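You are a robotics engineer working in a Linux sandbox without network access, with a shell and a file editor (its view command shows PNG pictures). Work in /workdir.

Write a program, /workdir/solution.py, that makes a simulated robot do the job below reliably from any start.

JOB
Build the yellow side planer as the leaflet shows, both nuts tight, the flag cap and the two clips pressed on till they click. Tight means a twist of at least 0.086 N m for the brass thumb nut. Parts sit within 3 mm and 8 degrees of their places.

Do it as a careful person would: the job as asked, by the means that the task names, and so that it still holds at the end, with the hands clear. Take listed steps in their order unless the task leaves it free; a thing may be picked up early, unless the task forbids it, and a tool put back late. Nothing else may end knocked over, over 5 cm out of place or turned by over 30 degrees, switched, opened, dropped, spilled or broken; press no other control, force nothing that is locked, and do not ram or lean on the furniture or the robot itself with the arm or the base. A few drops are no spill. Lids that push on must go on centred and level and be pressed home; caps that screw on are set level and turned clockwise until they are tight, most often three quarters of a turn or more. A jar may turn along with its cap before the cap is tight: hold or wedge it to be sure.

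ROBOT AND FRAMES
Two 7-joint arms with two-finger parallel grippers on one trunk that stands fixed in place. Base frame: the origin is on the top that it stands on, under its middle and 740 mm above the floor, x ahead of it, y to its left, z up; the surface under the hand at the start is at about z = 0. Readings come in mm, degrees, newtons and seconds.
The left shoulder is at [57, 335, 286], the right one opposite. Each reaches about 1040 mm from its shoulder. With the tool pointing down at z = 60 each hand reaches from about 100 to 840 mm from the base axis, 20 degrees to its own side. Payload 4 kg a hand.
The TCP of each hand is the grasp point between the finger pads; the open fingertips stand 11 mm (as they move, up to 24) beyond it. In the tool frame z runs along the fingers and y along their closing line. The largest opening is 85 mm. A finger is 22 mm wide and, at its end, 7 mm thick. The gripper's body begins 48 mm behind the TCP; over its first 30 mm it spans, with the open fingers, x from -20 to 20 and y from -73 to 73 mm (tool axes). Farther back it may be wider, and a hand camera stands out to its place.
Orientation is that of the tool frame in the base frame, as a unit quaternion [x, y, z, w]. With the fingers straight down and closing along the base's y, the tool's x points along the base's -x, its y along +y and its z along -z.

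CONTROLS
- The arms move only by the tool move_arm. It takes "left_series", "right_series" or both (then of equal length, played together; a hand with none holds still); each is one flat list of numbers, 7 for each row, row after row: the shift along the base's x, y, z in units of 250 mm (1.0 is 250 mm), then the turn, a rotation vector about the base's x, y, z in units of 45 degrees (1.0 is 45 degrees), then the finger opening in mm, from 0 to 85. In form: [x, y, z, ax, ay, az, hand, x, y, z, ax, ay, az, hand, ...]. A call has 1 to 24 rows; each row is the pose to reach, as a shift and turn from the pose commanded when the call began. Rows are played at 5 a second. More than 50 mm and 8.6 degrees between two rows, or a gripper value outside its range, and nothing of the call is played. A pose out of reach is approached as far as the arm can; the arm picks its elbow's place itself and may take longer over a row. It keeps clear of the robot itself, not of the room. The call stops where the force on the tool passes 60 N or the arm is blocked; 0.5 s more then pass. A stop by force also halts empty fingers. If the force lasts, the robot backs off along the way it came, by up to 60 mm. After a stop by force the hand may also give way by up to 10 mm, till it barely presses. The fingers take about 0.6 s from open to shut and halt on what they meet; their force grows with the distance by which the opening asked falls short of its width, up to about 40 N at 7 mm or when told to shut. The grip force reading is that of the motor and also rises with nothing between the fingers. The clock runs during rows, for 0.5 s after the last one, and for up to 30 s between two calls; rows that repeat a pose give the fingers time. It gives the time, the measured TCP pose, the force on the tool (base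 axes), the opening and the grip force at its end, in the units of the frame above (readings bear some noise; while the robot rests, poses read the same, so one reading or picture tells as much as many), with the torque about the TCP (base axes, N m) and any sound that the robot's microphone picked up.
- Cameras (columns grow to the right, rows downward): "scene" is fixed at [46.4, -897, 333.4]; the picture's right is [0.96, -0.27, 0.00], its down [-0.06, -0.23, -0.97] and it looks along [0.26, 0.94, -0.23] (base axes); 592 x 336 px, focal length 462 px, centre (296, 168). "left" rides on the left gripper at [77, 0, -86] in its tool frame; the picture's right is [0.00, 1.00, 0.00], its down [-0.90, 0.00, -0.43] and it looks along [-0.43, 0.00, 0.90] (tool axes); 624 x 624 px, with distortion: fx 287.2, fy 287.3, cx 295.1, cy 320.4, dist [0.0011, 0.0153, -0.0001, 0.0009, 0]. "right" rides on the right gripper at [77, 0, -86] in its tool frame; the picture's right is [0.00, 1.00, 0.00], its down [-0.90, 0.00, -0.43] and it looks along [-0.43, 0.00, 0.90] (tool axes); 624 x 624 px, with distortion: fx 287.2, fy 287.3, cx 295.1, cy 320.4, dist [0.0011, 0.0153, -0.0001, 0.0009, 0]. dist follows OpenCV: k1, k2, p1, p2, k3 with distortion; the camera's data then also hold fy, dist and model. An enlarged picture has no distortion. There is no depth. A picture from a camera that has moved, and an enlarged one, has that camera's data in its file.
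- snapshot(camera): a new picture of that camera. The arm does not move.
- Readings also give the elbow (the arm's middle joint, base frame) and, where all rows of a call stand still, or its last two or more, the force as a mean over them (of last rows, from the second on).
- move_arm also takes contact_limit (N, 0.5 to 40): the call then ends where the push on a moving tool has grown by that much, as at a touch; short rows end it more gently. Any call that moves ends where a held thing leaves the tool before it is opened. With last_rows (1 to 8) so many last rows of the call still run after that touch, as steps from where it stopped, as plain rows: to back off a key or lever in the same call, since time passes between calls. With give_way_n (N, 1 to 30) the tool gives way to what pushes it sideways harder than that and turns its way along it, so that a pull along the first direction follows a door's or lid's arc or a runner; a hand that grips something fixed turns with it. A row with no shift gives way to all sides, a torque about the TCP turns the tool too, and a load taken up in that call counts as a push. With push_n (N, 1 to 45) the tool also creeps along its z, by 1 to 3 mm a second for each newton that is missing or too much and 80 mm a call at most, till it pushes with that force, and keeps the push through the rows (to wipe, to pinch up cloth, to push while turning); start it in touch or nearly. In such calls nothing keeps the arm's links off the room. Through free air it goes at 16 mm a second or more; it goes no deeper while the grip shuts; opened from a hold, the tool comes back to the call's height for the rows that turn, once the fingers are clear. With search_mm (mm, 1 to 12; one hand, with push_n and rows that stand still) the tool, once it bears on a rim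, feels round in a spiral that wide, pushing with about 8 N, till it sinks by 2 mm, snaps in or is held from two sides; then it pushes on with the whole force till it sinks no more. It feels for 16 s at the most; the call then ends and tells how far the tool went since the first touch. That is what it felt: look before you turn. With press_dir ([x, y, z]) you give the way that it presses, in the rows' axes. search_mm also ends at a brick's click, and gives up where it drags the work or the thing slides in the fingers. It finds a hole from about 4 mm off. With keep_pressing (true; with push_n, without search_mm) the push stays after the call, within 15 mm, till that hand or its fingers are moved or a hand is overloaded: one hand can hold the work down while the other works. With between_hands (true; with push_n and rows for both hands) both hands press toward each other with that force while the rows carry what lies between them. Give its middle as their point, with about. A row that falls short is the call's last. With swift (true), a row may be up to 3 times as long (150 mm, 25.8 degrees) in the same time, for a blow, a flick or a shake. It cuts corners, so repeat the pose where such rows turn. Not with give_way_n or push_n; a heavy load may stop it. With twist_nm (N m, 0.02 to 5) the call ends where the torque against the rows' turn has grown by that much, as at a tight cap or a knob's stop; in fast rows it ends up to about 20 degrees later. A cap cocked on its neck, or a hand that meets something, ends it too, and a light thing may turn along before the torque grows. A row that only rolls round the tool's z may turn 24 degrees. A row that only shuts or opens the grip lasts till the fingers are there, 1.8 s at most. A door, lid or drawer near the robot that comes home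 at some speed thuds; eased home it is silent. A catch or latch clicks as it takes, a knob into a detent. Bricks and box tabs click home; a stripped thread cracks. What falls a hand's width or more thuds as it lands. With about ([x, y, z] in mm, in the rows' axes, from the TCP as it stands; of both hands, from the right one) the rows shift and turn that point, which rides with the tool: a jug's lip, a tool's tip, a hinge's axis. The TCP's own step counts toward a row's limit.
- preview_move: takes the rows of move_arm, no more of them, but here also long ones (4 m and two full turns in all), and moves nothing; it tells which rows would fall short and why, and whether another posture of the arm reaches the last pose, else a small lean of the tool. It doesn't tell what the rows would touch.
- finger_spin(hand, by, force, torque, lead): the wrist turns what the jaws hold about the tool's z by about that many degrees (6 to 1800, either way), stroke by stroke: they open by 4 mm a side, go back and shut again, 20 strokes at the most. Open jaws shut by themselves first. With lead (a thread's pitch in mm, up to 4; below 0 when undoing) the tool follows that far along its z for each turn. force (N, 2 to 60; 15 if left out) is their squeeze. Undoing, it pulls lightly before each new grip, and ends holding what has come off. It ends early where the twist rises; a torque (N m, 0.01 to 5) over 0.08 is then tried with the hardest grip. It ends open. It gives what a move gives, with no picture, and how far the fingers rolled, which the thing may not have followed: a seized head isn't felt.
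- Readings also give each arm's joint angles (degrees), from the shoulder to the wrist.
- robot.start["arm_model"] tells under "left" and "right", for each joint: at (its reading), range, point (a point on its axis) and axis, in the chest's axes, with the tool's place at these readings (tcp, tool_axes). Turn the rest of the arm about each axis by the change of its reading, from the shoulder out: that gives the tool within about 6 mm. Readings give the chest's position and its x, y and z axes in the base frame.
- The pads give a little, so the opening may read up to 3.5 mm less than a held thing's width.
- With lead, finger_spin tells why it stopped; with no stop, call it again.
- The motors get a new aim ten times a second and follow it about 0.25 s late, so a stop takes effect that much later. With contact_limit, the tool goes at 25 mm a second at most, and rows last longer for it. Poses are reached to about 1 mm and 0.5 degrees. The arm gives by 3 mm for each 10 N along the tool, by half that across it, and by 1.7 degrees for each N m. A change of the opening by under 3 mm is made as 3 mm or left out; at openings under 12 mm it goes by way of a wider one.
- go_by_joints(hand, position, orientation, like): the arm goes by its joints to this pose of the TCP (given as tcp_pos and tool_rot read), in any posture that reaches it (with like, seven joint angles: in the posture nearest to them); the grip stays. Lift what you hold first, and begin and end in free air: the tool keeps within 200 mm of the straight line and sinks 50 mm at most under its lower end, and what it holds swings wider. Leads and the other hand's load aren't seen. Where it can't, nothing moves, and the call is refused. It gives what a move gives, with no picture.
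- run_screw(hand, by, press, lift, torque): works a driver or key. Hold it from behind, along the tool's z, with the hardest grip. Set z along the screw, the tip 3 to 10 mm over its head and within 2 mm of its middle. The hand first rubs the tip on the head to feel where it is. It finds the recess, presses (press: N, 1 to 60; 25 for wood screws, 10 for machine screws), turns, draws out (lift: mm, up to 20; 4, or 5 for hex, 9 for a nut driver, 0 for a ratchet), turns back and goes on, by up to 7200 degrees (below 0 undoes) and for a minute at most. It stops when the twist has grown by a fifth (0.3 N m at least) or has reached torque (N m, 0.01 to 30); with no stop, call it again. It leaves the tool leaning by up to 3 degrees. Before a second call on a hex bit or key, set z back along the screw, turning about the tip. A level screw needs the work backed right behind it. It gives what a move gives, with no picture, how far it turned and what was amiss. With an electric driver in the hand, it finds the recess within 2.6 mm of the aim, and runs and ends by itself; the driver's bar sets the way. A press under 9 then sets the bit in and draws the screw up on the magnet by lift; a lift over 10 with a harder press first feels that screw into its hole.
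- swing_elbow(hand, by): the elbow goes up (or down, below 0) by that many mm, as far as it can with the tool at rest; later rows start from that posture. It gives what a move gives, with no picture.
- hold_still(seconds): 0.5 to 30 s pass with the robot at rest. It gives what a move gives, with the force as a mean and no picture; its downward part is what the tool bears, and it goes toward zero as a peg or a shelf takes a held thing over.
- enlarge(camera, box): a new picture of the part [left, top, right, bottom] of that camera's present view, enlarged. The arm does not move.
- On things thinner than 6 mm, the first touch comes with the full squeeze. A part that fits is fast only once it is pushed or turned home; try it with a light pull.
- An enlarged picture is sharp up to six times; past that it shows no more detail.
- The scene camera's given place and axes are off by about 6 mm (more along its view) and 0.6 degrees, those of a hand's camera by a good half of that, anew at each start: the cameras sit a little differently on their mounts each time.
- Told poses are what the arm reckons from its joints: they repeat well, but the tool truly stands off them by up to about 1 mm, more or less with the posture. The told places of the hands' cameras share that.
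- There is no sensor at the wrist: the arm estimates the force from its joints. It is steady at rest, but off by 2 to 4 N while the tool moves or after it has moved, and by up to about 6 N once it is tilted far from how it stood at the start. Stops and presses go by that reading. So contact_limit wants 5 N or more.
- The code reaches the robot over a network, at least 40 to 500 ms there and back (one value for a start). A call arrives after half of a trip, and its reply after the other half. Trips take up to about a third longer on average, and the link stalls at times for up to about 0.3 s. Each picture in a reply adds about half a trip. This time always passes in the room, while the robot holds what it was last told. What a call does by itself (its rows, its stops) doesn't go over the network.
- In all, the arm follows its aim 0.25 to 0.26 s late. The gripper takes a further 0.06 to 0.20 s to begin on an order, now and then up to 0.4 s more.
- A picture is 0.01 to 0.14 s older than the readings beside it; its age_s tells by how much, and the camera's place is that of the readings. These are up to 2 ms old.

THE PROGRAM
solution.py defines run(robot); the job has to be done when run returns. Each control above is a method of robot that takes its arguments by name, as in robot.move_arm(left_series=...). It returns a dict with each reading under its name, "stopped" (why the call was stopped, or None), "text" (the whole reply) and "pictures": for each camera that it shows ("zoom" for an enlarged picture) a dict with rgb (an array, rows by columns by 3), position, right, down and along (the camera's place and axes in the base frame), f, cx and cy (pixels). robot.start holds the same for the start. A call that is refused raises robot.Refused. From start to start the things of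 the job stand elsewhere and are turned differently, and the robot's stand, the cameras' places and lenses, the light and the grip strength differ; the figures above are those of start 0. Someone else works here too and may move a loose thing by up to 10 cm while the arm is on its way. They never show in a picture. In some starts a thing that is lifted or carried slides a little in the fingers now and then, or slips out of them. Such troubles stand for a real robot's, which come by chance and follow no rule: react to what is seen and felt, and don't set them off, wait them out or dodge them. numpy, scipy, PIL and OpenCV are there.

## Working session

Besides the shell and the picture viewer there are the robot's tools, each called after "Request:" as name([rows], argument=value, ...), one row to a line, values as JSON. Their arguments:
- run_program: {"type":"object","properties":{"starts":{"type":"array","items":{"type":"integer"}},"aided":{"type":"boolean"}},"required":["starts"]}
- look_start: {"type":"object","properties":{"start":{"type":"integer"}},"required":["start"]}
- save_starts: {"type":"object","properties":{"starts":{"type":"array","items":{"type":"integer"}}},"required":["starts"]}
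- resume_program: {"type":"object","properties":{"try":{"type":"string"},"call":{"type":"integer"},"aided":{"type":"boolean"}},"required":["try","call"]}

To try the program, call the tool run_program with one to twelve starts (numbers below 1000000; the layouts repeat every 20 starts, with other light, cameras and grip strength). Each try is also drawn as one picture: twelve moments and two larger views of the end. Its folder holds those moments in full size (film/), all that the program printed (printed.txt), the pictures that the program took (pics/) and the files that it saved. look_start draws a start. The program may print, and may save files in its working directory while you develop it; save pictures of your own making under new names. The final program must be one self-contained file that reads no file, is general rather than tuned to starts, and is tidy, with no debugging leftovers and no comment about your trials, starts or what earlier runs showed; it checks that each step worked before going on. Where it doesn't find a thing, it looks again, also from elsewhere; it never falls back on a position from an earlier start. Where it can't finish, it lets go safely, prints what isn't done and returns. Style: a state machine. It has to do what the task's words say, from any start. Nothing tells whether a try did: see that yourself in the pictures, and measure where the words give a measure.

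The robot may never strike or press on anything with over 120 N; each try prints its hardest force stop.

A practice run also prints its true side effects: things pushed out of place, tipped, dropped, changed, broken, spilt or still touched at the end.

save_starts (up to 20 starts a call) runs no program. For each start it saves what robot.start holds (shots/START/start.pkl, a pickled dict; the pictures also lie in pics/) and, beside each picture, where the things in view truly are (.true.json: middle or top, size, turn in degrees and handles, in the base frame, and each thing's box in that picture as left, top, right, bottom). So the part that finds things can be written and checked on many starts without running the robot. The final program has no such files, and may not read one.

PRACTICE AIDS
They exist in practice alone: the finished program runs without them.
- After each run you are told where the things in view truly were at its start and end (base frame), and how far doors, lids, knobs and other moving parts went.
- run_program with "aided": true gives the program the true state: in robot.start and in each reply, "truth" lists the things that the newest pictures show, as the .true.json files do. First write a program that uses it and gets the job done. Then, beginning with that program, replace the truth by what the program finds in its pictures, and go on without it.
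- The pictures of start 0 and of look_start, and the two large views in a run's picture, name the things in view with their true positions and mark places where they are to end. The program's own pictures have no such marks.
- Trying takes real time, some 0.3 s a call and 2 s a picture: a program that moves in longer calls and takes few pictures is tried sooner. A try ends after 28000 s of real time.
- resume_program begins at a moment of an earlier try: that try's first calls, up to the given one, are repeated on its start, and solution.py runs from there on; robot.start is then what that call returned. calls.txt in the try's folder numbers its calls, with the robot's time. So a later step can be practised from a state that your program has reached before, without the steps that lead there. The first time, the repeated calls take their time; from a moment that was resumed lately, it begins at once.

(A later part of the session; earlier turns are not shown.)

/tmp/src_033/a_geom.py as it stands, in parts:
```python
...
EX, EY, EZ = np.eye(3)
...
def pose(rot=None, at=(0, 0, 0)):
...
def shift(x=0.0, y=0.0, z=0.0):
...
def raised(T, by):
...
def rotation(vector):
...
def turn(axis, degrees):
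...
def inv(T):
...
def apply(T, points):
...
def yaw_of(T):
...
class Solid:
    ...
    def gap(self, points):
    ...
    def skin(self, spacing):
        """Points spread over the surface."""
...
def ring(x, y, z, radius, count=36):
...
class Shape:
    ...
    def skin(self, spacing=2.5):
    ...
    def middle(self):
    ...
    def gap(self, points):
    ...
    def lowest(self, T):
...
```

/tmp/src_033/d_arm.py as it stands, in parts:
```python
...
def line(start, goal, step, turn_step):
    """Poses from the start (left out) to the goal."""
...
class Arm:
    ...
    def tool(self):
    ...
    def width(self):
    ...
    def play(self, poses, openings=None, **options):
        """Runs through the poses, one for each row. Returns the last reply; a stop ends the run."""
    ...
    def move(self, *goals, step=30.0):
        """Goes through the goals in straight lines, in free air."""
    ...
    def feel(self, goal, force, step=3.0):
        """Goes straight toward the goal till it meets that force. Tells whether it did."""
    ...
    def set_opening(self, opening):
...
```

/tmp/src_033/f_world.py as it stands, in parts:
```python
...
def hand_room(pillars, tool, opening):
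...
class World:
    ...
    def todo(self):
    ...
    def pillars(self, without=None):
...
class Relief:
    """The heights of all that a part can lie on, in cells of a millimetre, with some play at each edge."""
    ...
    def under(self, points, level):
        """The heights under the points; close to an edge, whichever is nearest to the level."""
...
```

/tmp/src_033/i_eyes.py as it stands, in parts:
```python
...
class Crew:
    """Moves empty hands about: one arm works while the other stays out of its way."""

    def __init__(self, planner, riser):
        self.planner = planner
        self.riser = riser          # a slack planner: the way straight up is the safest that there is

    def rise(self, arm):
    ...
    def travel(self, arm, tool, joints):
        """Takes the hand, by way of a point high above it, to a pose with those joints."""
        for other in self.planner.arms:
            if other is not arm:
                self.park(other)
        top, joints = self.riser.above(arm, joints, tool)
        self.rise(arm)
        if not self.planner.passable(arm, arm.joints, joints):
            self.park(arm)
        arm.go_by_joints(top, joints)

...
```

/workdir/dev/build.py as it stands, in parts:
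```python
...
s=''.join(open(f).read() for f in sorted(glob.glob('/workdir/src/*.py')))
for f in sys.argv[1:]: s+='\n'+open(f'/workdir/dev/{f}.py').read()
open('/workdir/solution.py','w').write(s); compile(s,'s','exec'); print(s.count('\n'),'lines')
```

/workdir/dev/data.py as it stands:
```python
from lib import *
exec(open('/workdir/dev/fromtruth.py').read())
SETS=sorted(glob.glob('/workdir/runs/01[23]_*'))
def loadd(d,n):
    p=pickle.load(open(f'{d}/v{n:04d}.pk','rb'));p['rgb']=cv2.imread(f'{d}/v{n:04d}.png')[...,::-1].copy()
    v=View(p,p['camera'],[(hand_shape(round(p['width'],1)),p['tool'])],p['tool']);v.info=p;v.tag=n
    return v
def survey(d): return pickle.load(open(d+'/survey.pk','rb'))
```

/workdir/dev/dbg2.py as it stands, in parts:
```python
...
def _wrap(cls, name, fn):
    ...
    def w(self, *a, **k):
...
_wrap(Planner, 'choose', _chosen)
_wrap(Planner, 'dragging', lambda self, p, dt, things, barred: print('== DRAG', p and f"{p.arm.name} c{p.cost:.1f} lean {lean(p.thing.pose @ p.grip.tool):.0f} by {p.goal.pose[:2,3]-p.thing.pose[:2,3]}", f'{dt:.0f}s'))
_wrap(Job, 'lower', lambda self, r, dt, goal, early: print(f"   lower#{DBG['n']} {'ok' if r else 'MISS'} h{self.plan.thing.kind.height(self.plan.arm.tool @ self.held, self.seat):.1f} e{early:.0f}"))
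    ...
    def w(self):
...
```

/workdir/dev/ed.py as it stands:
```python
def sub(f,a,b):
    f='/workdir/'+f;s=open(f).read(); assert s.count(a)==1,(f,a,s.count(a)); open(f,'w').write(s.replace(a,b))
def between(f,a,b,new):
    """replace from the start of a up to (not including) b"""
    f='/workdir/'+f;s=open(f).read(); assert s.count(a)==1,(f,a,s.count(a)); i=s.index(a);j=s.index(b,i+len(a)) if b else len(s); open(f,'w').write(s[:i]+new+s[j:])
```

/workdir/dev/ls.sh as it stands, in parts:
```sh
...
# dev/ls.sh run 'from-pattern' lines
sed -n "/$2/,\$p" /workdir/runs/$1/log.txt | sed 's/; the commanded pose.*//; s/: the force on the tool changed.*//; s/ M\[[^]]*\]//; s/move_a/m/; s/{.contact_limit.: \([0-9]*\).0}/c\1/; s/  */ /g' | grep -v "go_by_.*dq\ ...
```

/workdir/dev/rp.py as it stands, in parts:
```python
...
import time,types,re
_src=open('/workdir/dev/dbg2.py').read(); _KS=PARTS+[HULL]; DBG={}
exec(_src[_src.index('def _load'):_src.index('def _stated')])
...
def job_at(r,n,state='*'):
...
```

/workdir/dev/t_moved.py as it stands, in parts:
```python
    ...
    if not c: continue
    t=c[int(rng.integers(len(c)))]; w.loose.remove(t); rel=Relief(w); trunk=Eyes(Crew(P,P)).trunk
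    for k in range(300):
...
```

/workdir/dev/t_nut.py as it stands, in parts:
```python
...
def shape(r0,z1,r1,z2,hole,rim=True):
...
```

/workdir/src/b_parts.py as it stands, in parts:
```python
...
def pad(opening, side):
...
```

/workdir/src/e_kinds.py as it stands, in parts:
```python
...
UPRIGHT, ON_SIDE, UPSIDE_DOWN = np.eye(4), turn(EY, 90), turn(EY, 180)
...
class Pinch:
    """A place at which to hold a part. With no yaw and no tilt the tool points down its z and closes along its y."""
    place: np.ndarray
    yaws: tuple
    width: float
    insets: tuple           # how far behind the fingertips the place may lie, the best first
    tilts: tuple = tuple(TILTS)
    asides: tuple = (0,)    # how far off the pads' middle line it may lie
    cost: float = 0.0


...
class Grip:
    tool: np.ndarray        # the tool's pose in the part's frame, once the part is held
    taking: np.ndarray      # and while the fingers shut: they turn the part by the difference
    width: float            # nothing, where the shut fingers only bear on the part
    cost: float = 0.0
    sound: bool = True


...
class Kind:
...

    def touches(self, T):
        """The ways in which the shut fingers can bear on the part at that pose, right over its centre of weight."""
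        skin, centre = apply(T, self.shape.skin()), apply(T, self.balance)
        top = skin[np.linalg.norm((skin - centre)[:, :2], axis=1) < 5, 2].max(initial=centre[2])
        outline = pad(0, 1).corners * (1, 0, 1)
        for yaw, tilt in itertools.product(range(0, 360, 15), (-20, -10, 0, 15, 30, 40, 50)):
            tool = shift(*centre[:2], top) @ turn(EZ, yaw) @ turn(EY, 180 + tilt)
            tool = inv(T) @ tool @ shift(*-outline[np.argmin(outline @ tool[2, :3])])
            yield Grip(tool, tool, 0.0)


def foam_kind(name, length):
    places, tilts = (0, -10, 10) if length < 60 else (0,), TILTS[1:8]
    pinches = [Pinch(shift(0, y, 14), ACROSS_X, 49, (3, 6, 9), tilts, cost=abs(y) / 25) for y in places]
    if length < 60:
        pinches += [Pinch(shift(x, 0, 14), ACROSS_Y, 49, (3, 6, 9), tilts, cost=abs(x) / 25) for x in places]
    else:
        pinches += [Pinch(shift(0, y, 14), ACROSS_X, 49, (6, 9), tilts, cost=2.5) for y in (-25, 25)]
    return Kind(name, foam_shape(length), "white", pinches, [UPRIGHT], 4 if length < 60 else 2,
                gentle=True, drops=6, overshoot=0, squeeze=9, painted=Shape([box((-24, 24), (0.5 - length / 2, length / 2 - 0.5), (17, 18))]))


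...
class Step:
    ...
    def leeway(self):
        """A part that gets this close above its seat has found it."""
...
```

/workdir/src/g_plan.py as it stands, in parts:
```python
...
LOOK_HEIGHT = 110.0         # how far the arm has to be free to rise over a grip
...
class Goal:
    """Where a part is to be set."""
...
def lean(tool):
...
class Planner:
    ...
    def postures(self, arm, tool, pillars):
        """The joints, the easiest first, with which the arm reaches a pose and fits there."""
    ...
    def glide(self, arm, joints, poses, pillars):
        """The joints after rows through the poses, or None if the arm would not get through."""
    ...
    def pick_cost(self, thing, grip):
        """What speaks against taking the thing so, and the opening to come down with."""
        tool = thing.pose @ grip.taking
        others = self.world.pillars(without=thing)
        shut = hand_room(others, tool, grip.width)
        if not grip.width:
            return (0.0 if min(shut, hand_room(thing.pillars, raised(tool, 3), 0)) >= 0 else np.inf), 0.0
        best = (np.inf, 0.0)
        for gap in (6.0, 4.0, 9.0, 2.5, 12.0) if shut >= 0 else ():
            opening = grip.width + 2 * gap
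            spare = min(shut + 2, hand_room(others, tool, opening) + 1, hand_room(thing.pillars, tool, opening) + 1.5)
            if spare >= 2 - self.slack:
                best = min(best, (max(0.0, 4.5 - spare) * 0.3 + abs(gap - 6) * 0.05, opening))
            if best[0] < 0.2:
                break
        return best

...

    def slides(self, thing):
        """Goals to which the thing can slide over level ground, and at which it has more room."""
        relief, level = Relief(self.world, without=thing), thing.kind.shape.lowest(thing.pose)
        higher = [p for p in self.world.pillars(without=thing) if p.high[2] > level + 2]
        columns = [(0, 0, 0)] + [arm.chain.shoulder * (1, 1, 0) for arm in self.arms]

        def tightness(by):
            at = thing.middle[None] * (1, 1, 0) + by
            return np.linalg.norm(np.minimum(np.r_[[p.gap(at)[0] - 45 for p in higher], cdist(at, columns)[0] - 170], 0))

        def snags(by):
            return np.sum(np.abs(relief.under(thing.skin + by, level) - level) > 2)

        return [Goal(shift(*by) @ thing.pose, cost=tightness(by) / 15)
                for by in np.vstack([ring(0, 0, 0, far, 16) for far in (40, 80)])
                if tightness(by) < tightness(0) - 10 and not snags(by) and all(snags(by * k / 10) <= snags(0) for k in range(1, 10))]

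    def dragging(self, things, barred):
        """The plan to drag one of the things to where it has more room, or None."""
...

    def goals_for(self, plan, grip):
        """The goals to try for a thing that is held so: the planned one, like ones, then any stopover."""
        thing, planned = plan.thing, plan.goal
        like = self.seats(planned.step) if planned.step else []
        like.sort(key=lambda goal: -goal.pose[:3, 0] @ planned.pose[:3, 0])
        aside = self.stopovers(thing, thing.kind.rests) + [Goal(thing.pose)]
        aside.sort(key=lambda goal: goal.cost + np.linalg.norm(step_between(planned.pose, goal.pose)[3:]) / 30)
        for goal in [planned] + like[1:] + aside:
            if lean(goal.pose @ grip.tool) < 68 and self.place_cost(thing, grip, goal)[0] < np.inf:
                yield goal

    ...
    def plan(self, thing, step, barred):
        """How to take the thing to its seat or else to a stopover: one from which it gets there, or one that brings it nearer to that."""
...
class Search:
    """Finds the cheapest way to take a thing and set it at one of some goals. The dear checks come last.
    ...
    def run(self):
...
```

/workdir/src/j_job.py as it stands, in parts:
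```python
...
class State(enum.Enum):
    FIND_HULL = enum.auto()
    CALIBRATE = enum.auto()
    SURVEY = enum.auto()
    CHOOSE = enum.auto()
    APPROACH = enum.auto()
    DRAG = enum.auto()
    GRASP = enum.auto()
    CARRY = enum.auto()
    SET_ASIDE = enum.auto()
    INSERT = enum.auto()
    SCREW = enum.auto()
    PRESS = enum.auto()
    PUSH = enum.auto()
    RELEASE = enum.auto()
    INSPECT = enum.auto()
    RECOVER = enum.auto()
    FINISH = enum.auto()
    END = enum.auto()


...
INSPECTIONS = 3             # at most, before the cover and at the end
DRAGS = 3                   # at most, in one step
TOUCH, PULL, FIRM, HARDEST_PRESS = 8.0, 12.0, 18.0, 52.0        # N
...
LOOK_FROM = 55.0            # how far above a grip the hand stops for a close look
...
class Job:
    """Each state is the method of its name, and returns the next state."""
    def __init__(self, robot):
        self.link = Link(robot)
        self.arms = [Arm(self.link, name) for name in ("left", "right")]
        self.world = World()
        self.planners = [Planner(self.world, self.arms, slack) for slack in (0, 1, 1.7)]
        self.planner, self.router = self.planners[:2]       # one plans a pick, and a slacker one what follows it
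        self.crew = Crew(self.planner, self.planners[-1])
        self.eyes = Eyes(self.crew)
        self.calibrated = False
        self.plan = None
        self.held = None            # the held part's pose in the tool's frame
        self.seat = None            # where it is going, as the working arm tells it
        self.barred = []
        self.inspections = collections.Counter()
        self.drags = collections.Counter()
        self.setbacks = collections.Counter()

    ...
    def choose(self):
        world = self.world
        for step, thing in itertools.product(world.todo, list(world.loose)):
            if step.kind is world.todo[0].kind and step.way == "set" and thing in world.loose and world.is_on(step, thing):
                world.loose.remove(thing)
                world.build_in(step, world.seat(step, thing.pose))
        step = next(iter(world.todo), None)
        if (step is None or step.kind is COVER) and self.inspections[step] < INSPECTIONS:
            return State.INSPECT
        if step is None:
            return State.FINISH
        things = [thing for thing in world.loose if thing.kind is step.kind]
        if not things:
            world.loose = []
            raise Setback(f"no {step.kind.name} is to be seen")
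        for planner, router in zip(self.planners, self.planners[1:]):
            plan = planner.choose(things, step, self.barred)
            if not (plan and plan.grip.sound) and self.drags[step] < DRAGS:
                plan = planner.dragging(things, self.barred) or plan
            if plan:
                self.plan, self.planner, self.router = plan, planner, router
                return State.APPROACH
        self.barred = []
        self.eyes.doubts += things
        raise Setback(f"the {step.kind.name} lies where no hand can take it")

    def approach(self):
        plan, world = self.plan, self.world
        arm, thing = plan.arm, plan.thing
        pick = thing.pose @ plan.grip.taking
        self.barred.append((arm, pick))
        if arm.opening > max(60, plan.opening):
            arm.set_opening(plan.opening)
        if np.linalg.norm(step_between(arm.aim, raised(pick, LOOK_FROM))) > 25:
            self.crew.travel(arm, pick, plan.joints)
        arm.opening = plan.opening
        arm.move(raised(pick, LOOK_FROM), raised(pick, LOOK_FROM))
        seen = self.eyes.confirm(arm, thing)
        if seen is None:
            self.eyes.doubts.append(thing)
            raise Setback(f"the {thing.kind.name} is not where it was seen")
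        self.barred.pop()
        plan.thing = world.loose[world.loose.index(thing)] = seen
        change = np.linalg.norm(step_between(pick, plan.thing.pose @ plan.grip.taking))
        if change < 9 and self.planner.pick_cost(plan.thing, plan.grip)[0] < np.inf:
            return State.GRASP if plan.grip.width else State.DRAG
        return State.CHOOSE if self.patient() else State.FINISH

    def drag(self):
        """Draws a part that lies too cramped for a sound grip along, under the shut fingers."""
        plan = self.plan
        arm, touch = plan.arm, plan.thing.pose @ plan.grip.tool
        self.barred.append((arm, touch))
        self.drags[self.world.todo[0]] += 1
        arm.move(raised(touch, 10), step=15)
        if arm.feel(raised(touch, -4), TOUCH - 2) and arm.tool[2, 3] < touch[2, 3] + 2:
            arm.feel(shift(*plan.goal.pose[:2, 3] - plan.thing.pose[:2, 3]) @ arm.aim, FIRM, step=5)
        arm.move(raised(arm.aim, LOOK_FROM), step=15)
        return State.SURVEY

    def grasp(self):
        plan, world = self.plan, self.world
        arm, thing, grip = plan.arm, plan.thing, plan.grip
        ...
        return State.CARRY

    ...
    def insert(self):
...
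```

```bash
cd /workdir && cat > /tmp/e.py <<'E'
import sys; sys.path.insert(0,'/workdir/dev')
from ed import *
sub('src/g_plan.py','''raised(tool, 3), 0)) >= 0 else np.inf), 0.0''','''raised(tool, 3), 0)) >= 0 else np.inf), 45.0''')
sub('src/j_job.py','''        arm.move(raised(touch, 10), step=15)
        if arm.feel(raised(touch, -4), TOUCH - 2) and arm.tool[2, 3] < touch[2, 3] + 2:
            arm.feel(shift(*plan.goal.pose[:2, 3] - plan.thing.pose[:2, 3]) @ arm.aim, FIRM, step=5)
''','''        arm.set_opening(0)
        arm.move(raised(touch, 10), step=15)
        if arm.feel(raised(touch, -4), TOUCH - 2) and arm.tool[2, 3] < touch[2, 3] + 2:
            arm.play([raised(arm.aim, -2)])
            arm.feel(shift(*plan.goal.pose[:2, 3] - plan.thing.pose[:2, 3]) @ arm.aim, FIRM, step=5)
''')
E
python3 /tmp/e.py; cat > dev/exp16.py <<'E'
_ch = Job.choose
def _ch2(self):
    if sum(self.drags.values()) >= 3 or sum(self.setbacks.values()) > 3: return State.FINISH
    return _ch(self)
Job.choose = _ch2
E
python3 dev/build.py debug dbg2 exp14 exp16
```

```text
2704 lines
```

Request:
resume_program(try="033_start132", call=587)

```text
start 132: the program ran to its end; ended at 1797 s after 64 calls; force stops 0; side effects: none; picture: runs/036_start132/film.png
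truly, at the start (base frame, mm): ballast slug middle [331.0, 290.0, 27.0], turned 162.0 degrees; ballast slug middle [166.0, 219.0, 27.0], turned -123.0 degrees; ballast slug middle [144.0, 291.0, 9.0], turned 24.0 degrees; ballast slug middle [165.0, 184.0, 27.0], turned 173.0 degrees; short foam float middle [104.0, 212.0, 9.0], turned -16.0 degrees; long foam float middle [285.0, 180.0, 27.0], turned -90.0 degrees; planer cover middle [405.0, 205.0, 33.0], turned -90.0 degrees; tow arm middle [407.0, -175.0, 48.0], turned 43.0 degrees; tail bracket middle [486.0, -406.0, 25.0], turned 1.0 degrees; strike flag middle [327.0, -294.0, 31.0], turned -180.0 degrees; red release clip middle [216.0, -253.0, 25.0], turned -10.0 degrees; blue release clip middle [142.0, -378.0, 7.0], turned 150.0 degrees; brass thumb nut middle [351.0, 51.0, 25.0], turned -148.0 degrees; brass thumb nut middle [104.0, -171.0, 7.0], turned -139.0 degrees; flag cap middle [138.0, -215.0, 6.0], turned 50.0 degrees; planer hull middle [280.0, -40.0, 39.0], turned -90.0 degrees
truly, at the end (base frame, mm): planer cover middle [280.0, -38.0, 47.0], turned -91.0 degrees; tow arm middle [295.0, 10.0, 74.0], turned -92.0 degrees; tail bracket middle [292.0, -129.0, 60.0], turned -92.0 degrees; strike flag middle [341.0, -78.0, 48.0], turned -92.0 degrees; red release clip middle [295.0, 30.0, 116.0], turned -92.0 degrees; blue release clip middle [138.0, -398.0, 7.0], turned 128.0 degrees; brass thumb nut middle [294.0, -9.0, 57.0], turned 122.0 degrees; brass thumb nut middle [291.0, -147.0, 57.0], turned -160.0 degrees; flag cap middle [288.0, -58.0, 60.0], turned 54.0 degrees
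== DRAG right c5.7 lean 50 by [ -0. -80.] 2s
== DRAG right c5.7 lean 50 by [-30.6 -73.9] 2s
== DRAG right c3.8 lean 50 by [ -0. -80.] 1s
== DRAG right c4.0 lean 50 by [ -0. -80.] 1s
== DRAG right c3.4 lean 50 by [ -0. -80.] 1s
Not done: blue clip
calls 651 pics 14 real 345s cpu 57s
```

```bash
cd /workdir && grep -v "go_by_\|^\[S\|base#\|surveyed" runs/036_start132/log.txt | sed 's/; the commanded pose.*//; s/: the force on the tool changed.*//; s/ M\[[^]]*\]//; s/move_a/m/; s/  */ /g' | cut -c1-170 | head -70
```

```text
[CHOOSE #587 t1544]
== blue clip[ 142.5 -378. 7.8] up[-1. 0. -0.] r c10.1 lean 37/37 w42/54 g4.2 VIA [390.1 106.5 25.9] up[-1. 0. 0.] skew 7s
== DRAG right c5.7 lean 50 by [ -0. -80.] 2s
[APPROACH #587 t1544]
 #588 t1554 m2 l p[295. 13.7 216.5] F[ 0.6 -0.5 -1.8] w24.4 g0.0 
 #591 t1570 m6 r p[ 146.2 -389.5 93.1] F[-1.9 -0.1 0. ] w45.2 g0.0 
 confirm#592 blue clip[ 142.1 -379. 7.7] up[-1. 0. -0.] s0.93 f0.90 v1.00 w2.18 d[-0.2 -1.2 -0. -0.2 -0.1 0.6]
[DRAG #592 t1570]
 #593 t1573 m1 r p[ 146.3 -389.6 93.3] F[-1.8 -0.2 -0.1] w0.0 g28.3 
 #594 t1574 m4 r p[ 146.8 -390.3 47.8] F[-1.8 0.4 0.1] w0.0 g28.0 
 #595 t1576 m5 r {'contact_limit': 6.0} p[ 146.1 -391.4 37.9] F[-1.7 -0.6 1.1] w0.0 g27.6 stopped in row 5 (right hand)
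 feel#595 hit d[-0.3 -0.7 3.7 0.2 0.3 -0.2] F[-1.7 -0.6 1.1]
 #596 t1576 m1 r p[ 146.1 -390.9 37.8] F[-1. -2. 6.] w0.0 g27.9 
 #597 t1580 m16 r {'contact_limit': 18.0} p[ 146.3 -469.8 36.1] F[-2. -0.2 -0.3] w0.0 g27.7 
 feel#597 free d[-0.3 -0.3 0.2 0. 0. 0.1] F[-2. -0.2 -0.3]
 #598 t1582 m4 r p[ 146.7 -469.6 90.9] F[-1.6 -0.2 -1.6] w0.0 g28.0 
 #599 t1583 m4 r p[ 146.1 -469.4 216.6] F[-1.1 -0.5 -1.8] w0.0 g28.3 
 #602 t1601 m2 l p[285.2 149.8 395.3] F[-1.2 1.4 2.2] w84.8 g0.0 
 #607 t1620 m2 r p[ 284.9 -279.8 395.8] F[-0.9 0.1 -1.3] w85.2 g0.1 
[CHOOSE #608 t1620]
== blue clip[ 142.1 -379. 7.7] up[-1. 0. -0.] r c10.0 lean 37/37 w42/54 g4.2 VIA [390.1 106.5 25.9] up[-1. 0. 0.] skew 7s
== DRAG right c5.7 lean 50 by [-30.6 -73.9] 2s
[APPROACH #608 t1620]
 #609 t1629 m1 r p[ 284.9 -279.8 395.8] F[-0.7 0.2 -1.3] w45.2 g0.1 
 #611 t1647 m6 r p[ 149.8 -386.3 93. ] F[-1.3 -0.9 -0.8] w45.2 g0.0 
 confirm#612 blue clip[ 138.9 -390.5 6.8] up[-1. -0. -0.] s0.95 f0.89 v1.00 w2.12 d[ -4.7 -10.5 -0.6 -1.6 -0.8 -5. ]
[CHOOSE #612 t1647]
== blue clip[ 138.9 -390.5 6.8] up[-1. -0. -0.] r c9.9 lean 36/37 w42/54 g4.2 VIA [390.1 106.5 25.9] up[-1. 0. 0.] skew 9s
== DRAG right c3.8 lean 50 by [ -0. -80.] 1s
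[APPROACH #612 t1647]
 #613 t1660 m4 r p[ 145. -400.5 92.7] F[-0.7 -0.1 0.1] w45.2 g0.1 
 confirm#614 blue clip[ 138.7 -390.8 6.7] up[-1. -0. -0.] s0.95 f0.88 v1.00 w2.23 d[-0.2 -0.2 -0. 0. 0.1 0.1]
[DRAG #614 t1660]
 #615 t1662 m1 r p[ 145.1 -400.5 92.7] F[-0.6 -0.2 0.2] w0.0 g30.7 
 #616 t1663 m4 r p[ 144.8 -400.3 47. ] F[-1.9 -1. -1.4] w0.0 g30.6 
 #617 t1665 m5 r {'contact_limit': 6.0} p[ 144.7 -400.4 37.5] F[-0.9 -0.3 0.8] w0.0 g30.7 stopped in row 5 (right hand)
 feel#617 hit d[-0.4 0.3 4.1 -0. -0.1 -0.1] F[-0.9 -0.3 0.8]
 #618 t1666 m1 r p[ 144.5 -400.3 37.2] F[-1.4 -0.8 5.5] w0.0 g28.5 
 #619 t1669 m16 r {'contact_limit': 18.0} p[ 145.3 -480.4 36. ] F[-1.3 1.5 -0.7] w0.0 g30.8 
 feel#619 free d[ 0. 0.1 0.5 -0. -0.1 -0.1] F[-1.3 1.5 -0.7]
 #620 t1670 m4 r p[ 145.9 -480.3 91.1] F[-1.2 -0.6 -1.4] w0.0 g31.2 
 #621 t1672 m4 r p[ 145.3 -480.1 217.7] F[-1.3 -0.4 -1.2] w0.0 g30.8 
 #628 t1706 m2 r p[ 285.2 -279.9 395.9] F[ 0. 0.1 -1. ] w85.2 g0.1 
[CHOOSE #629 t1706]
== blue clip[ 138.7 -390.8 6.7] up[-1. -0. -0.] r c9.9 lean 36/37 w42/54 g4.2 VIA [390.1 106.5 25.9] up[-1. 0. 0.] skew 8s
== DRAG right c4.0 lean 50 by [ -0. -80.] 1s
[APPROACH #629 t1706]
 #630 t1718 m1 r p[ 285.2 -279.9 395.9] F[-0.2 0. -1. ] w45.2 g0.2 
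 #632 t1727 m6 r p[ 143.1 -402.1 92.5] F[-2.8 -0.6 -0.9] w45.2 g0.3 
 confirm#633 blue clip[ 136.1 -398.8 7.5] up[-1. 0. -0.] s0.93 f0.88 v1.00 w2.17 d[-4.9 -6.2 0.6 1.4 0.7 -8.2]
[CHOOSE #633 t1727]
== blue clip[ 136.1 -398.8 7.5] up[-1. 0. -0.] r c9.3 lean 37/37 w42/54 g4.2 VIA [390.1 106.5 25.9] up[-1. 0. 0.] skew 10s
== DRAG right c3.4 lean 50 by [ -0. -80.] 1s
[APPROACH #633 t1727]
 #634 t1740 m2 r p[ 139.4 -410. 92.7] F[-1.3 0.9 -0.7] w45.2 g0.0 
 confirm#635 blue clip[ 135.9 -398.8 7.5] up[-1. -0. -0.] s0.94 f0.88 v1.00 w2.24 d[-0.2 0. -0. -0.1 -0.1 0. ]
[DRAG #635 t1740]
 #636 t1743 m1 r p[ 139.3 -410. 93.8] F[-1.4 0.3 -0.7] w0.0 g31.7 
 #637 t1744 m3 r p[ 139.2 -409.9 47.6] F[-3.1 -0.9 -0.1] w0.0 g31.4 
 #638 t1746 m5 r {'contact_limit': 6.0} p[ 139.3 -410.3 37.7] F[-1.6 -0.4 1.2] w0.0 g31.2 stopped in row 5 (right hand)
 feel#638 hit d[-0.3 -0.1 3.6 0.2 0.1 -0.1] F[-1.6 -0.4 1.2]
 #639 t1746 m1 r p[ 139.4 -410.4 37.5] F[-1.1 -0.2 5.7] w0.0 g30.9 
 #640 t1750 m16 r {'contact_limit': 18.0} p[ 140.1 -489.8 36.3] F[-2. 0.6 -0.9] w0.0 g31.7 
 feel#640 free d[ 0.3 0.4 0.6 0. 0. -0.1] F[-2. 0.6 -0.9]
 #641 t1751 m4 r p[ 140.2 -490.3 91.2] F[-2.1 0. -2.2] w0.0 g31.1 
 #642 t1753 m4 r p[ 139.6 -490. 217.2] F[-1.3 0.6 -1.2] w0.0 g32.3 
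 #649 t1788 m2 r p[ 284.8 -279.9 396.1] F[-0.2 0.1 -0.8] w85.2 g0.0 
[FINISH #650 t1788]
Not done: blue clip
```

```bash
cd /workdir && cat > /tmp/e.py <<'E'
import sys; sys.path.insert(0,'/workdir/dev')
from ed import *
between('src/e_kinds.py','    def touches(self, T):','\n\ndef foam_kind','''    def shoves(self, T, way):
        """The poses from which the shut fingers can shove the part at that pose along a level way, as grips of no width."""
        centre, outline = apply(T, self.balance), pad(0, 1).corners * (1, 0, 1)
        behind = centre + way * (((apply(T, self.shape.skin()) - centre) @ way).min() - 16)
        for yaw, tilt in itertools.product(range(0, 360, 15), (-20, -10, 0, 15, 30, 40, 50)):
            tool = shift(*behind[:2], self.shape.lowest(T) + 2.5) @ turn(EZ, yaw) @ turn(EY, 180 + tilt)
            grip = inv(T) @ tool @ shift(*-outline[np.argmin(outline @ tool[2, :3])])
            yield Grip(grip, grip, 0.0, 3 * (1 - abs(tool[:3, 1] @ way)))
''')
sub('src/e_kinds.py','''# nothing, where the shut fingers only bear on the part''','''# nothing, where the shut fingers only shove the part''')
sub('src/g_plan.py','''hand_room(thing.pillars, raised(tool, 3), 0)) >= 0 else np.inf), 45.0''','''hand_room(thing.pillars, tool, 0)) >= 0 else np.inf), 45.0''')
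between('src/g_plan.py','    def slides(self, thing):','    def goals_for(','''    def shoving(self, thing, barred):
        """The plan to shove the thing over level ground to where it has more room, or None."""
        relief, level = Relief(self.world, without=thing), thing.kind.shape.lowest(thing.pose)
        higher = [p for p in self.world.pillars(without=thing) if p.high[2] > level + 2]
        columns = [(0, 0, 0)] + [arm.chain.shoulder * (1, 1, 0) for arm in self.arms]

        def tightness(by):
            at = thing.middle[None] * (1, 1, 0) + by
            return np.linalg.norm(np.minimum(np.r_[[p.gap(at)[0] - 45 for p in higher], cdist(at, columns)[0] - 170], 0))

        def snags(by):
            return np.sum(np.abs(relief.under(thing.skin + by, level) - level) > 2)

        def goals(way):
            return [Goal(shift(*way * far) @ thing.pose, cost=tightness(way * far) / 15) for far in (50, 90)
                    if tightness(way * far) < tightness(0) - 10 and not snags(way * far)
                    and all(snags(way * by) <= snags(0) for by in range(5, far, 5))]

        plans = [Search(self, thing, goals(way), barred, thing.kind.shoves(thing.pose, way)).run() for way in ring(0, 0, 0, 1, 24)]
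        return min(filter(None, plans), key=lambda plan: plan.cost, default=None)

''')
sub('src/j_job.py','    DRAG = enum','    SHOVE = enum')
sub('src/j_job.py','DRAGS = 3                   #','SHOVES = 3                  #')
sub('src/j_job.py','self.drags = ','self.shoves = ')
sub('src/j_job.py','''self.drags[step] < DRAGS:
                plan = planner.dragging(things, self.barred) or plan''','''self.shoves[step] < SHOVES:
                plan = next(filter(None, (planner.shoving(thing, self.barred) for thing in things)), plan)''')
sub('src/j_job.py','else State.DRAG','else State.SHOVE')
between('src/j_job.py','    def drag(self):','    def grasp(self):','''    def shove(self):
        """Slides a part that lies too cramped for a sound grip along, with the shut fingers."""
        plan = self.plan
        arm, behind = plan.arm, plan.thing.pose @ plan.grip.tool
        self.barred.append((arm, behind))
        self.shoves[self.world.todo[0]] += 1
        arm.set_opening(0)
        if not arm.feel(behind, TOUCH, step=5):
            arm.feel(shift(*plan.goal.pose[:2, 3] - plan.thing.pose[:2, 3]) @ arm.aim, TOUCH, step=5)
        arm.move(raised(arm.aim, LOOK_FROM), step=15)
        self.world.loose.remove(plan.thing)
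        return State.SURVEY

''')
sub('dev/dbg2.py',"_wrap(Planner, 'dragging', lambda self, p, dt, things, barred: print('== DRAG'","_wrap(Planner, 'shoving', lambda self, p, dt, things, barred: print('== SHOVE'")
sub('dev/dbg2.py',"== DRAG'","== SHOVE'")
sub('dev/exp16.py','self.drags','self.shoves')
E
python3 /tmp/e.py; cat > dev/t_drag.py <<'E'
from rp import *
for r,n in [a.split(':') for a in sys.argv[1:]]:
    job=job_at(r,int(n),'CHOOSE'); w=job.world; st=w.todo[0]; ts=[t for t in w.loose if t.kind is st.kind]
    for P in job.planners[:2]:
        t0=time.time(); p=P.shoving(ts[0],[]); 
        if p: T=p.thing.pose@p.grip.tool; print('  shove',p.arm.name,f'c{p.cost:.1f} lean {lean(T):.0f} at{T[:3,3]} z{T[:3,2]} y{T[:3,1]} by',p.goal.pose[:2,3]-p.thing.pose[:2,3],'leeway',P.leeway(p.arm,p.joints),p.joints,f'{time.time()-t0:.0f}s'); 
        else: print('  none',f'{time.time()-t0:.0f}s')
E
python3 dev/t_drag.py 033_start132:587 033_start132:608
```

```text
  none 2s
  none 2s
  none 7s
  none 7s
```

```bash
cd /workdir && cat > /tmp/q.py <<'E'
import sys; sys.path.insert(0,'/workdir/dev')
from rp import *
for n in (587,608):
  job=job_at('033_start132',n,'CHOOSE'); w=job.world; st=w.todo[0]; t=next(t for t in w.loose if t.kind is st.kind); P=job.planner
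  print(t.middle,t.pose[:3,2],t.skin.min(0),t.skin.max(0),w.board[:3,3])
  pillars=w.pillars(without=t)
  for a in (90,105,120,240,255,270,285,180,210):
    way=np.array([np.cos(np.radians(a)),np.sin(np.radians(a)),0]); C=collections.Counter(); good=[]
    for g in t.kind.shoves(t.pose,way):
        pick=t.pose@g.taking; c,o=P.pick_cost(t,g)
        if c==np.inf: C['hand']+=1; continue
        for arm in job.arms:
            if not arm.chain.postures(pick): C['reach',arm.name[0]]+=1; continue
            js=list(P.postures(arm,pick,pillars))
            if not js: C['fits',arm.name[0]]+=1; continue
            if not any(P.glide(arm,j,line(pick,raised(pick,LOOK_HEIGHT),25,5),pillars) is not None for j in js): C['rise',arm.name[0]]+=1; continue
            C['ok',arm.name[0]]+=1; good.append((arm.name[0],round(lean(pick)),round(g.cost,1)))
    print(a,dict(C),good[:8])
E
python3 /tmp/q.py
```

```text
[ 142.46 -377.95    7.77] [ 0.51  0.86 -0.02] [ 125.39 -399.4     0.17] [ 155.96 -358.39   16.17] [280.24 -40.19  18.  ]
90 {('reach', 'l'): 60, ('reach', 'r'): 85, ('ok', 'r'): 20, 'hand': 62, ('fits', 'l'): 44, ('rise', 'l'): 1, ('ok', 'l'): 1, ('fits', 'r'): 1} [('r', 40, np.float64(0.0)), ('r', 40, np.float64(0.1)), ('l', 40, np.float64(0.4)), ('r', 40, np.float64(0.4)), ('r', 40, np.float64(1.5)), ('r', 50, np.float64(1.5)), ('r', 40, np.float64(2.2)), ('r', 50, np.float64(2.2))]
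105 {'hand': 164, ('reach', 'l'): 4, ('reach', 'r'): 4} []
120 {'hand': 168} []
240 {'hand': 168} []
255 {'hand': 164, ('fits', 'l'): 4, ('reach', 'r'): 4} []
270 {('fits', 'l'): 81, ('reach', 'r'): 114, ('reach', 'l'): 43, ('fits', 'r'): 10, 'hand': 44} []
285 {('fits', 'l'): 108, ('reach', 'r'): 148, ('reach', 'l'): 51, ('fits', 'r'): 11, 'hand': 9} []
180 {'hand': 168} []
210 {'hand': 168} []
[ 124.97 -364.37    7.48] [ 0.71  0.7  -0.03] [ 105.19 -384.02    0.01] [ 144.35 -345.14   16.11] [280.24 -40.19  18.  ]
90 {('reach', 'l'): 77, ('reach', 'r'): 122, ('fits', 'r'): 7, 'hand': 29, ('fits', 'l'): 62, ('rise', 'r'): 3, ('ok', 'r'): 7} [('r', 50, np.float64(3.0)), ('r', 50, np.float64(2.2)), ('r', 40, np.float64(1.5)), ('r', 50, np.float64(1.5)), ('r', 40, np.float64(0.9)), ('r', 50, np.float64(0.9)), ('r', 40, np.float64(0.4))]
105 {('reach', 'l'): 91, ('reach', 'r'): 141, 'hand': 12, ('ok', 'r'): 10, ('fits', 'l'): 65, ('fits', 'r'): 5} [('r', 40, np.float64(0.1)), ('r', 40, np.float64(2.2)), ('r', 50, np.float64(2.2)), ('r', 40, np.float64(3.0)), ('r', 50, np.float64(3.0)), ('r', 40, np.float64(2.2)), ('r', 50, np.float64(2.2)), ('r', 40, np.float64(1.5))]
120 {('fits', 'l'): 76, ('reach', 'r'): 138, 'hand': 15, ('reach', 'l'): 77, ('ok', 'r'): 8, ('fits', 'r'): 7} [('r', 40, np.float64(0.4)), ('r', 50, np.float64(1.5)), ('r', 40, np.float64(2.2)), ('r', 50, np.float64(2.2)), ('r', 40, np.float64(3.0)), ('r', 40, np.float64(2.2)), ('r', 40, np.float64(1.5)), ('r', 40, np.float64(0.9))]
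240 {'hand': 106, ('fits', 'l'): 41, ('reach', 'r'): 55, ('rise', 'l'): 1, ('rise', 'r'): 1, ('fits', 'r'): 6, ('reach', 'l'): 20} []
255 {('fits', 'l'): 96, ('reach', 'r'): 126, ('fits', 'r'): 11, 'hand': 31, ('reach', 'l'): 41} []
270 {('fits', 'l'): 118, ('reach', 'r'): 148, ('fits', 'r'): 13, 'hand': 7, ('reach', 'l'): 43} []
285 {('fits', 'l'): 121, ('reach', 'r'): 154, ('fits', 'r'): 14, ('reach', 'l'): 47} []
180 {'hand': 168} []
210 {'hand': 168} []
```

```bash
cd /workdir && cat > /tmp/e.py <<'E'
import sys; sys.path.insert(0,'/workdir/dev')
from ed import *
between('src/e_kinds.py','    def shoves(self, T, way):','\n\ndef foam_kind','''    def straddles(self, T, way):
        """The poses in which the fingers stand before and behind the part at that pose, to rake it along a level way."""
        centre = apply(T, self.balance)
        spread = (apply(T, self.shape.skin()) - centre) @ way
        middle, width = centre + way * (spread.min() + spread.max()) / 2, np.ptp(spread)
        for side, tilt in itertools.product((way, -way), range(-20, 55, 5)) if width < 65 else ():
            tool = pose(np.c_[np.cross(side, EZ), side, EZ], np.r_[middle[:2], self.shape.lowest(T) + 3]) @ turn(EY, 180 + tilt)
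            outline = pad(width + 8, 1).corners * (1, 0, 1)
            grip = inv(T) @ tool @ shift(*-outline[np.argmin(outline @ tool[2, :3])])
            yield Grip(grip, grip, width, rakes=True)
''')
sub('src/e_kinds.py','''    width: float            # nothing, where the shut fingers only shove the part
    cost: float = 0.0
    sound: bool = True
''','''    width: float
    cost: float = 0.0
    sound: bool = True      # whether it is square, and in the middle of the pads
    rakes: bool = False     # whether the fingers stay open, and only slide the part along
''')
sub('src/g_plan.py','''        if not grip.width:
            return (0.0 if min(shut, hand_room(thing.pillars, tool, 0)) >= 0 else np.inf), 45.0
''','')
sub('src/g_plan.py','''    def shoving(self, thing, barred):
        """The plan to shove the thing''','''    def raking(self, thing, barred):
        """The plan to rake the thing''')
sub('src/g_plan.py','thing.kind.shoves(','thing.kind.straddles(')
sub('src/j_job.py','    SHOVE = enum','    RAKE = enum')
sub('src/j_job.py','SHOVES = 3                  #','RAKES = 3                   #')
sub('src/j_job.py','self.shoves = ','self.rakes = ')
sub('src/j_job.py','self.shoves[step] < SHOVES:','self.rakes[step] < RAKES:')
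sub('src/j_job.py','planner.shoving(','planner.raking(')
sub('src/j_job.py','State.GRASP if plan.grip.width else State.SHOVE','State.RAKE if plan.grip.rakes else State.GRASP')
between('src/j_job.py','    def shove(self):','    def grasp(self):','''    def rake(self):
        """Slides a part that lies too cramped for a sound grip along, between the open fingers."""
        plan = self.plan
        arm, astride = plan.arm, plan.thing.pose @ plan.grip.tool
        self.barred.append((arm, astride))
        self.rakes[self.world.todo[0]] += 1
        if not arm.feel(astride, TOUCH, step=5):
            arm.feel(shift(*plan.goal.pose[:2, 3] - plan.thing.pose[:2, 3]) @ arm.aim, TOUCH, step=5)
        arm.move(raised(arm.aim, LOOK_FROM), step=15)
        self.world.loose.remove(plan.thing)
        return State.SURVEY

''')
sub('dev/dbg2.py',"_wrap(Planner, 'shoving', lambda self, p, dt, things, barred: print('== SHOVE'","_wrap(Planner, 'raking', lambda self, p, dt, things, barred: print('== RAKE'")
sub('dev/dbg2.py',"== SHOVE'","== RAKE'")
sub('dev/exp16.py','self.shoves','self.rakes')
sub('dev/t_drag.py','P.shoving','P.raking')
E
python3 /tmp/e.py; python3 dev/t_drag.py 033_start132:587 033_start132:608
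```

```text
  none 1s
  shove right c6.2 lean 45 at[ 148.07 -378.89   23.41] z[-0.71 -0.   -0.71] y[ 0.  1. -0.] by [ -0. -90.] leeway 5.478353003302757 [  16.71   55.54   35.62  133.1   -22.79   46.61 -139.42] 1s
  none 3s
  none 2s
```

```bash
cd /workdir && cat > /tmp/e.py <<'E'
import sys; sys.path.insert(0,'/workdir/dev')
from ed import *
between('src/e_kinds.py','    def straddles(self, T, way):','\n\ndef foam_kind','''    def straddles(self, T, way):
        """The poses in which the fingers stand before and behind the part at that pose, to rake it along a level way."""
        centre = apply(T, self.balance)
        for yaw in (base + off for base in (0, 180) for off in range(-30, 31, 15)):
            across = rotation(EZ * yaw) @ way
            spread = (apply(T, self.shape.skin()) - centre) @ across
            middle, width = centre + across * (spread.min() + spread.max()) / 2, np.ptp(spread)
            outline = pad(width + 8, 1).corners * (1, 0, 1)
            for tilt in range(-20, 55, 5) if width < 65 else ():
                tool = pose(np.c_[np.cross(across, EZ), across, EZ], np.r_[middle[:2], self.shape.lowest(T) + 3]) @ turn(EY, 180 + tilt)
                grip = inv(T) @ tool @ shift(*-outline[np.argmin(outline @ tool[2, :3])])
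                yield Grip(grip, grip, width, 8 * (1 - abs(across @ way)), rakes=True)
''')
E
python3 /tmp/e.py; python3 dev/t_drag.py 033_start132:587 033_start132:608 036_start132:612 036_start132:633
```

```text
  none 3s
  shove right c6.2 lean 45 at[ 148.07 -378.89   23.41] z[-0.71 -0.   -0.71] y[ 0.  1. -0.] by [ -0. -90.] leeway 5.4783530033033685 [  16.71   55.54   35.62  133.1   -22.79   46.61 -139.42] 2s
  none 11s
  none 11sTraceback (most recent call last):
  File "/workdir/dev/t_drag.py", line 3, in <module>
    job=job_at(r,int(n),'CHOOSE'); w=job.world; st=w.todo[0]; ts=[t for t in w.loose if t.kind is st.kind]
  File "/workdir/dev/rp.py", line 11, in job_at
    d=rundir(r); s0=pickle.load(open(d+'/start0.pk','rb'))
                                ~~~~^^^^^^^^^^^^^^^^^^^^^
FileNotFoundError: [Errno 2] No such file or directory: '/workdir/runs/036_start132/start0.pk'
```

```bash
cd /workdir && for r in 034 035 036; do cp runs/033_start132/start0.pk runs/${r}_start132/; done; cat > /tmp/q.py <<'E'
import sys; sys.path.insert(0,'/workdir/dev')
from rp import *
for n in (587,608):
  job=job_at('033_start132',n,'CHOOSE'); w=job.world; st=w.todo[0]; t=next(t for t in w.loose if t.kind is st.kind); P=job.planner
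  print(t.middle,t.pose[:3,2],t.skin.min(0),t.skin.max(0),w.board[:3,3])
  pillars=w.pillars(without=t)
  for a in (255,270,285):
    way=np.array([np.cos(np.radians(a)),np.sin(np.radians(a)),0]); out=collections.defaultdict(str)
    for g in t.kind.straddles(t.pose,way):
        pick=t.pose@g.taking; c,o=P.pick_cost(t,g); key=round(yaw_of(pick@UPSIDE_DOWN))
        key=round(np.degrees(np.arctan2(pick[1,1],pick[0,1])))
        arm=job.arms[1]
        if not arm.chain.postures(pick): r='.'
        else:
            js=list(P.postures(arm,pick,pillars))
            if not js: r='f'
            elif not any(P.glide(arm,j,line(pick,raised(pick,LOOK_HEIGHT),25,5),pillars) is not None for j in js): r='r'
            else: r='o'
        out[key]+=(r if c<np.inf else 'h' if r!='o' else 'H')
    print(a,dict(out))
E
python3 /tmp/q.py
```

```text
[ 142.46 -377.95    7.77] [ 0.51  0.86 -0.02] [ 125.39 -399.4     0.17] [ 155.96 -358.39   16.17] [280.24 -40.19  18.  ]
255 {-135: 'hhhhhhhhhhhhhhh', -120: 'hhhhhhhhhhhhhhh', -105: 'h...hhhhhhhhhhh', -90: '....h..........', -75: '....hhhhhhhhhhh', 45: 'hhhhhhhhhhhhHHH', 60: 'hhhhhhhhhhhhHHH', 75: 'hhhh....hhhhHHH', 90: '...........frHH', 105: 'hhhh......hhhhH'}
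270 {-120: 'hhhhhhhhhhhhhhh', -105: 'h...hhhhhhhhhhh', -90: '....h..........', -75: '....hhhhhhhhhhh', -60: 'hhhhhhhhhhhhhhh', 60: 'hhhhhhhhhhhhHHH', 75: 'hhhh....hhhhHHH', 90: '...........frHH', 105: 'hhhh......hhhhH', 120: 'hhhhhhhhhhhhhhh'}
285 {-105: 'h...hhhhhhhhhhh', -90: '....h..........', -75: '....hhhhhhhhhhh', -60: 'hhhhhhhhhhhhhhh', -45: 'hhhhhhhhhhhhhhh', 75: 'hhhh....hhhhHHH', 90: '...........frHH', 105: 'hhhh......hhhhH', 120: 'hhhhhhhhhhhhhhh', 135: 'hhhhhhhhhhhhhhh'}
[ 124.97 -364.37    7.48] [ 0.71  0.7  -0.03] [ 105.19 -384.02    0.01] [ 144.35 -345.14   16.11] [280.24 -40.19  18.  ]
255 {-135: '....hhhhhhhhh..', -120: '...............', -105: '...............', -90: '...............', -75: '...............', 45: 'hhhh........fhh', 60: '............ffh', 75: '............ffh', 90: '............ffh', 105: '............ffh'}
270 {-120: '...............', -105: '...............', -90: '...............', -75: '...............', -60: '...............', 60: '............ffh', 75: '............ffh', 90: '............ffh', 105: '............ffh', 120: '.............fh'}
285 {-105: '...............', -90: '...............', -75: '...............', -60: '...............', -45: '...............', 75: '............ffh', 90: '............ffh', 105: '............ffh', 120: '.............fh', 135: '.............fh'}
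```

```bash
cd /workdir && cat > /tmp/e.py <<'E'
import sys; sys.path.insert(0,'/workdir/dev')
from ed import *
between('src/e_kinds.py','    def straddles(self, T, way):','\n\ndef foam_kind','''    def straddles(self, T, way):
        """The poses in which the fingers stand before and behind the part at that pose, to rake it along a level way."""
        centre, ground = apply(T, self.balance), self.shape.lowest(T)
        for across in (side * rotation(EZ * yaw) @ way for side in (1, -1) for yaw in range(-30, 31, 15)):
            spread = (apply(T, self.shape.skin()) - centre) @ across
            middle, width = centre + across * (spread.min() + spread.max()) / 2, np.ptp(spread)
            outline = pad(width + 8, 1).corners * (1, 0, 1)
            for tilt, above in itertools.product(range(-20, 55, 10), (3, 6.5)) if width < 65 else ():
                tool = pose(np.c_[np.cross(across, EZ), across, EZ], np.r_[middle[:2], ground + above]) @ turn(EY, 180 + tilt)
                grip = inv(T) @ tool @ shift(*-outline[np.argmin(outline @ tool[2, :3])])
                yield Grip(grip, grip, width, 8 * (1 - abs(across @ way)) + above / 8, rakes=True)
''')
E
python3 /tmp/e.py; python3 dev/t_drag.py 033_start132:587 033_start132:608 036_start132:612 036_start132:633
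```

```text
  none 3s
  shove right c6.7 lean 40 at[ 146.27 -378.89   23.93] z[-0.64 -0.   -0.77] y[ 0.  1. -0.] by [ -0. -90.] leeway 2.468807736247257 [  16.     51.82   35.69  137.38  -24.62   40.81 -137.02] 3s
  none 11s
  shove right c10.2 lean 50 at[ 131.55 -368.13   25.72] z[-0.66  0.38 -0.64] y[0.5  0.87 0.  ] by [-23.29 -86.93] leeway -0.7661110651760339 [-54.87  60.92 -34.43 129.35  28.94  54.19 142.  ] 10s
  shove right c5.5 lean 40 at[ 142.65 -391.52   26.56] z[-0.64  0.   -0.77] y[ 0.  1. -0.] by [ -0. -90.] leeway 5.053644533271438 [  13.39   51.26   35.71  137.63  -22.15   39.76 -136.93] 2s
  shove right c5.5 lean 40 at[ 142.65 -391.52   26.56] z[-0.64  0.   -0.77] y[ 0.  1. -0.] by [ -0. -90.] leeway 5.053644533271438 [  13.39   51.26   35.71  137.63  -22.15   39.76 -136.93] 2s
  shove right c5.0 lean 40 at[ 139.85 -400.1    24.25] z[-0.64  0.   -0.77] y[-0.  1.  0.] by [ -0. -90.] leeway 6.821502170402809 [  11.62   51.78   35.71  137.73  -21.54   38.58 -135.94] 3s
  shove right c5.0 lean 40 at[ 139.85 -400.1    24.25] z[-0.64  0.   -0.77] y[-0.  1.  0.] by [ -0. -90.] leeway 6.821502170402809 [  11.62   51.78   35.71  137.73  -21.54   38.58 -135.94] 3s
```

```bash
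cd /workdir && cat > /tmp/e.py <<'E'
import sys; sys.path.insert(0,'/workdir/dev')
from ed import *
sub('src/i_eyes.py','''    def __init__(self, planner, riser):
        self.planner = planner
        self.riser = riser          # a slack planner: the way straight up is the safest that there is
''','''    def __init__(self, planners):
        self.planner, self.lander, self.riser = planners        # ever slacker: the way straight up is the safest that there is
''')
sub('src/i_eyes.py','self.riser.above(arm, joints, tool)','self.lander.above(arm, joints, tool)')
sub('src/j_job.py','Crew(self.planner, self.planners[-1])','Crew(self.planners)')
between('src/j_job.py','''        for planner, router in zip(self.planners''','''        self.barred = []
        self.eyes.doubts += things''','''        for self.planner, self.router in zip(self.planners, self.planners[1:]):
            plan = self.planner.choose(things, step, self.barred)
            if not (plan and plan.grip.sound) and self.rakes[step] < RAKES and self.planner is self.planners[0]:
                plan = next(filter(None, (self.router.raking(thing, self.barred) for thing in things)), plan)
            if plan:
                self.plan = plan
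                return State.APPROACH
''')
sub('dev/t_moved.py','Crew(P,P)','Crew([P,P,P])')
E
python3 /tmp/e.py; grep -n "Crew(" dev/*.py | head; python3 dev/build.py debug dbg2 exp14 exp16
```

```text
dev/t_moved.py:12:    t=c[int(rng.integers(len(c)))]; w.loose.remove(t); rel=Relief(w); trunk=Eyes(Crew([P,P,P])).trunk
2701 lines
```

Request:
resume_program(try="033_start132", call=587)

```text
start 132: the program ran to its end; ended at 1684 s after 52 calls; force stops 0; side effects: none; picture: runs/037_start132/film.png
truly, at the start (base frame, mm): ballast slug middle [331.0, 290.0, 27.0], turned 162.0 degrees; ballast slug middle [166.0, 219.0, 27.0], turned -123.0 degrees; ballast slug middle [144.0, 291.0, 9.0], turned 24.0 degrees; ballast slug middle [165.0, 184.0, 27.0], turned 173.0 degrees; short foam float middle [104.0, 212.0, 9.0], turned -16.0 degrees; long foam float middle [285.0, 180.0, 27.0], turned -90.0 degrees; planer cover middle [405.0, 205.0, 33.0], turned -90.0 degrees; tow arm middle [407.0, -175.0, 48.0], turned 43.0 degrees; tail bracket middle [486.0, -406.0, 25.0], turned 1.0 degrees; strike flag middle [327.0, -294.0, 31.0], turned -180.0 degrees; red release clip middle [216.0, -253.0, 25.0], turned -10.0 degrees; blue release clip middle [142.0, -378.0, 7.0], turned 150.0 degrees; brass thumb nut middle [351.0, 51.0, 25.0], turned -148.0 degrees; brass thumb nut middle [104.0, -171.0, 7.0], turned -139.0 degrees; flag cap middle [138.0, -215.0, 6.0], turned 50.0 degrees; planer hull middle [280.0, -40.0, 39.0], turned -90.0 degrees
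truly, at the end (base frame, mm): planer cover middle [280.0, -38.0, 47.0], turned -92.0 degrees; tow arm middle [295.0, 10.0, 74.0], turned -92.0 degrees; tail bracket middle [291.0, -129.0, 60.0], turned -93.0 degrees; strike flag middle [341.0, -79.0, 48.0], turned -92.0 degrees; red release clip middle [296.0, 29.0, 116.0], turned -92.0 degrees; blue release clip middle [292.0, -111.0, 88.0], turned -91.0 degrees; brass thumb nut middle [294.0, -9.0, 57.0], turned 122.0 degrees; brass thumb nut middle [290.0, -147.0, 57.0], turned -161.0 degrees; flag cap middle [288.0, -58.0, 60.0], turned 53.0 degrees
== RAKE right c6.7 lean 40 by [ -0. -90.] 3s
The planer is built.
calls 639 pics 16 real 175s cpu 17s
```

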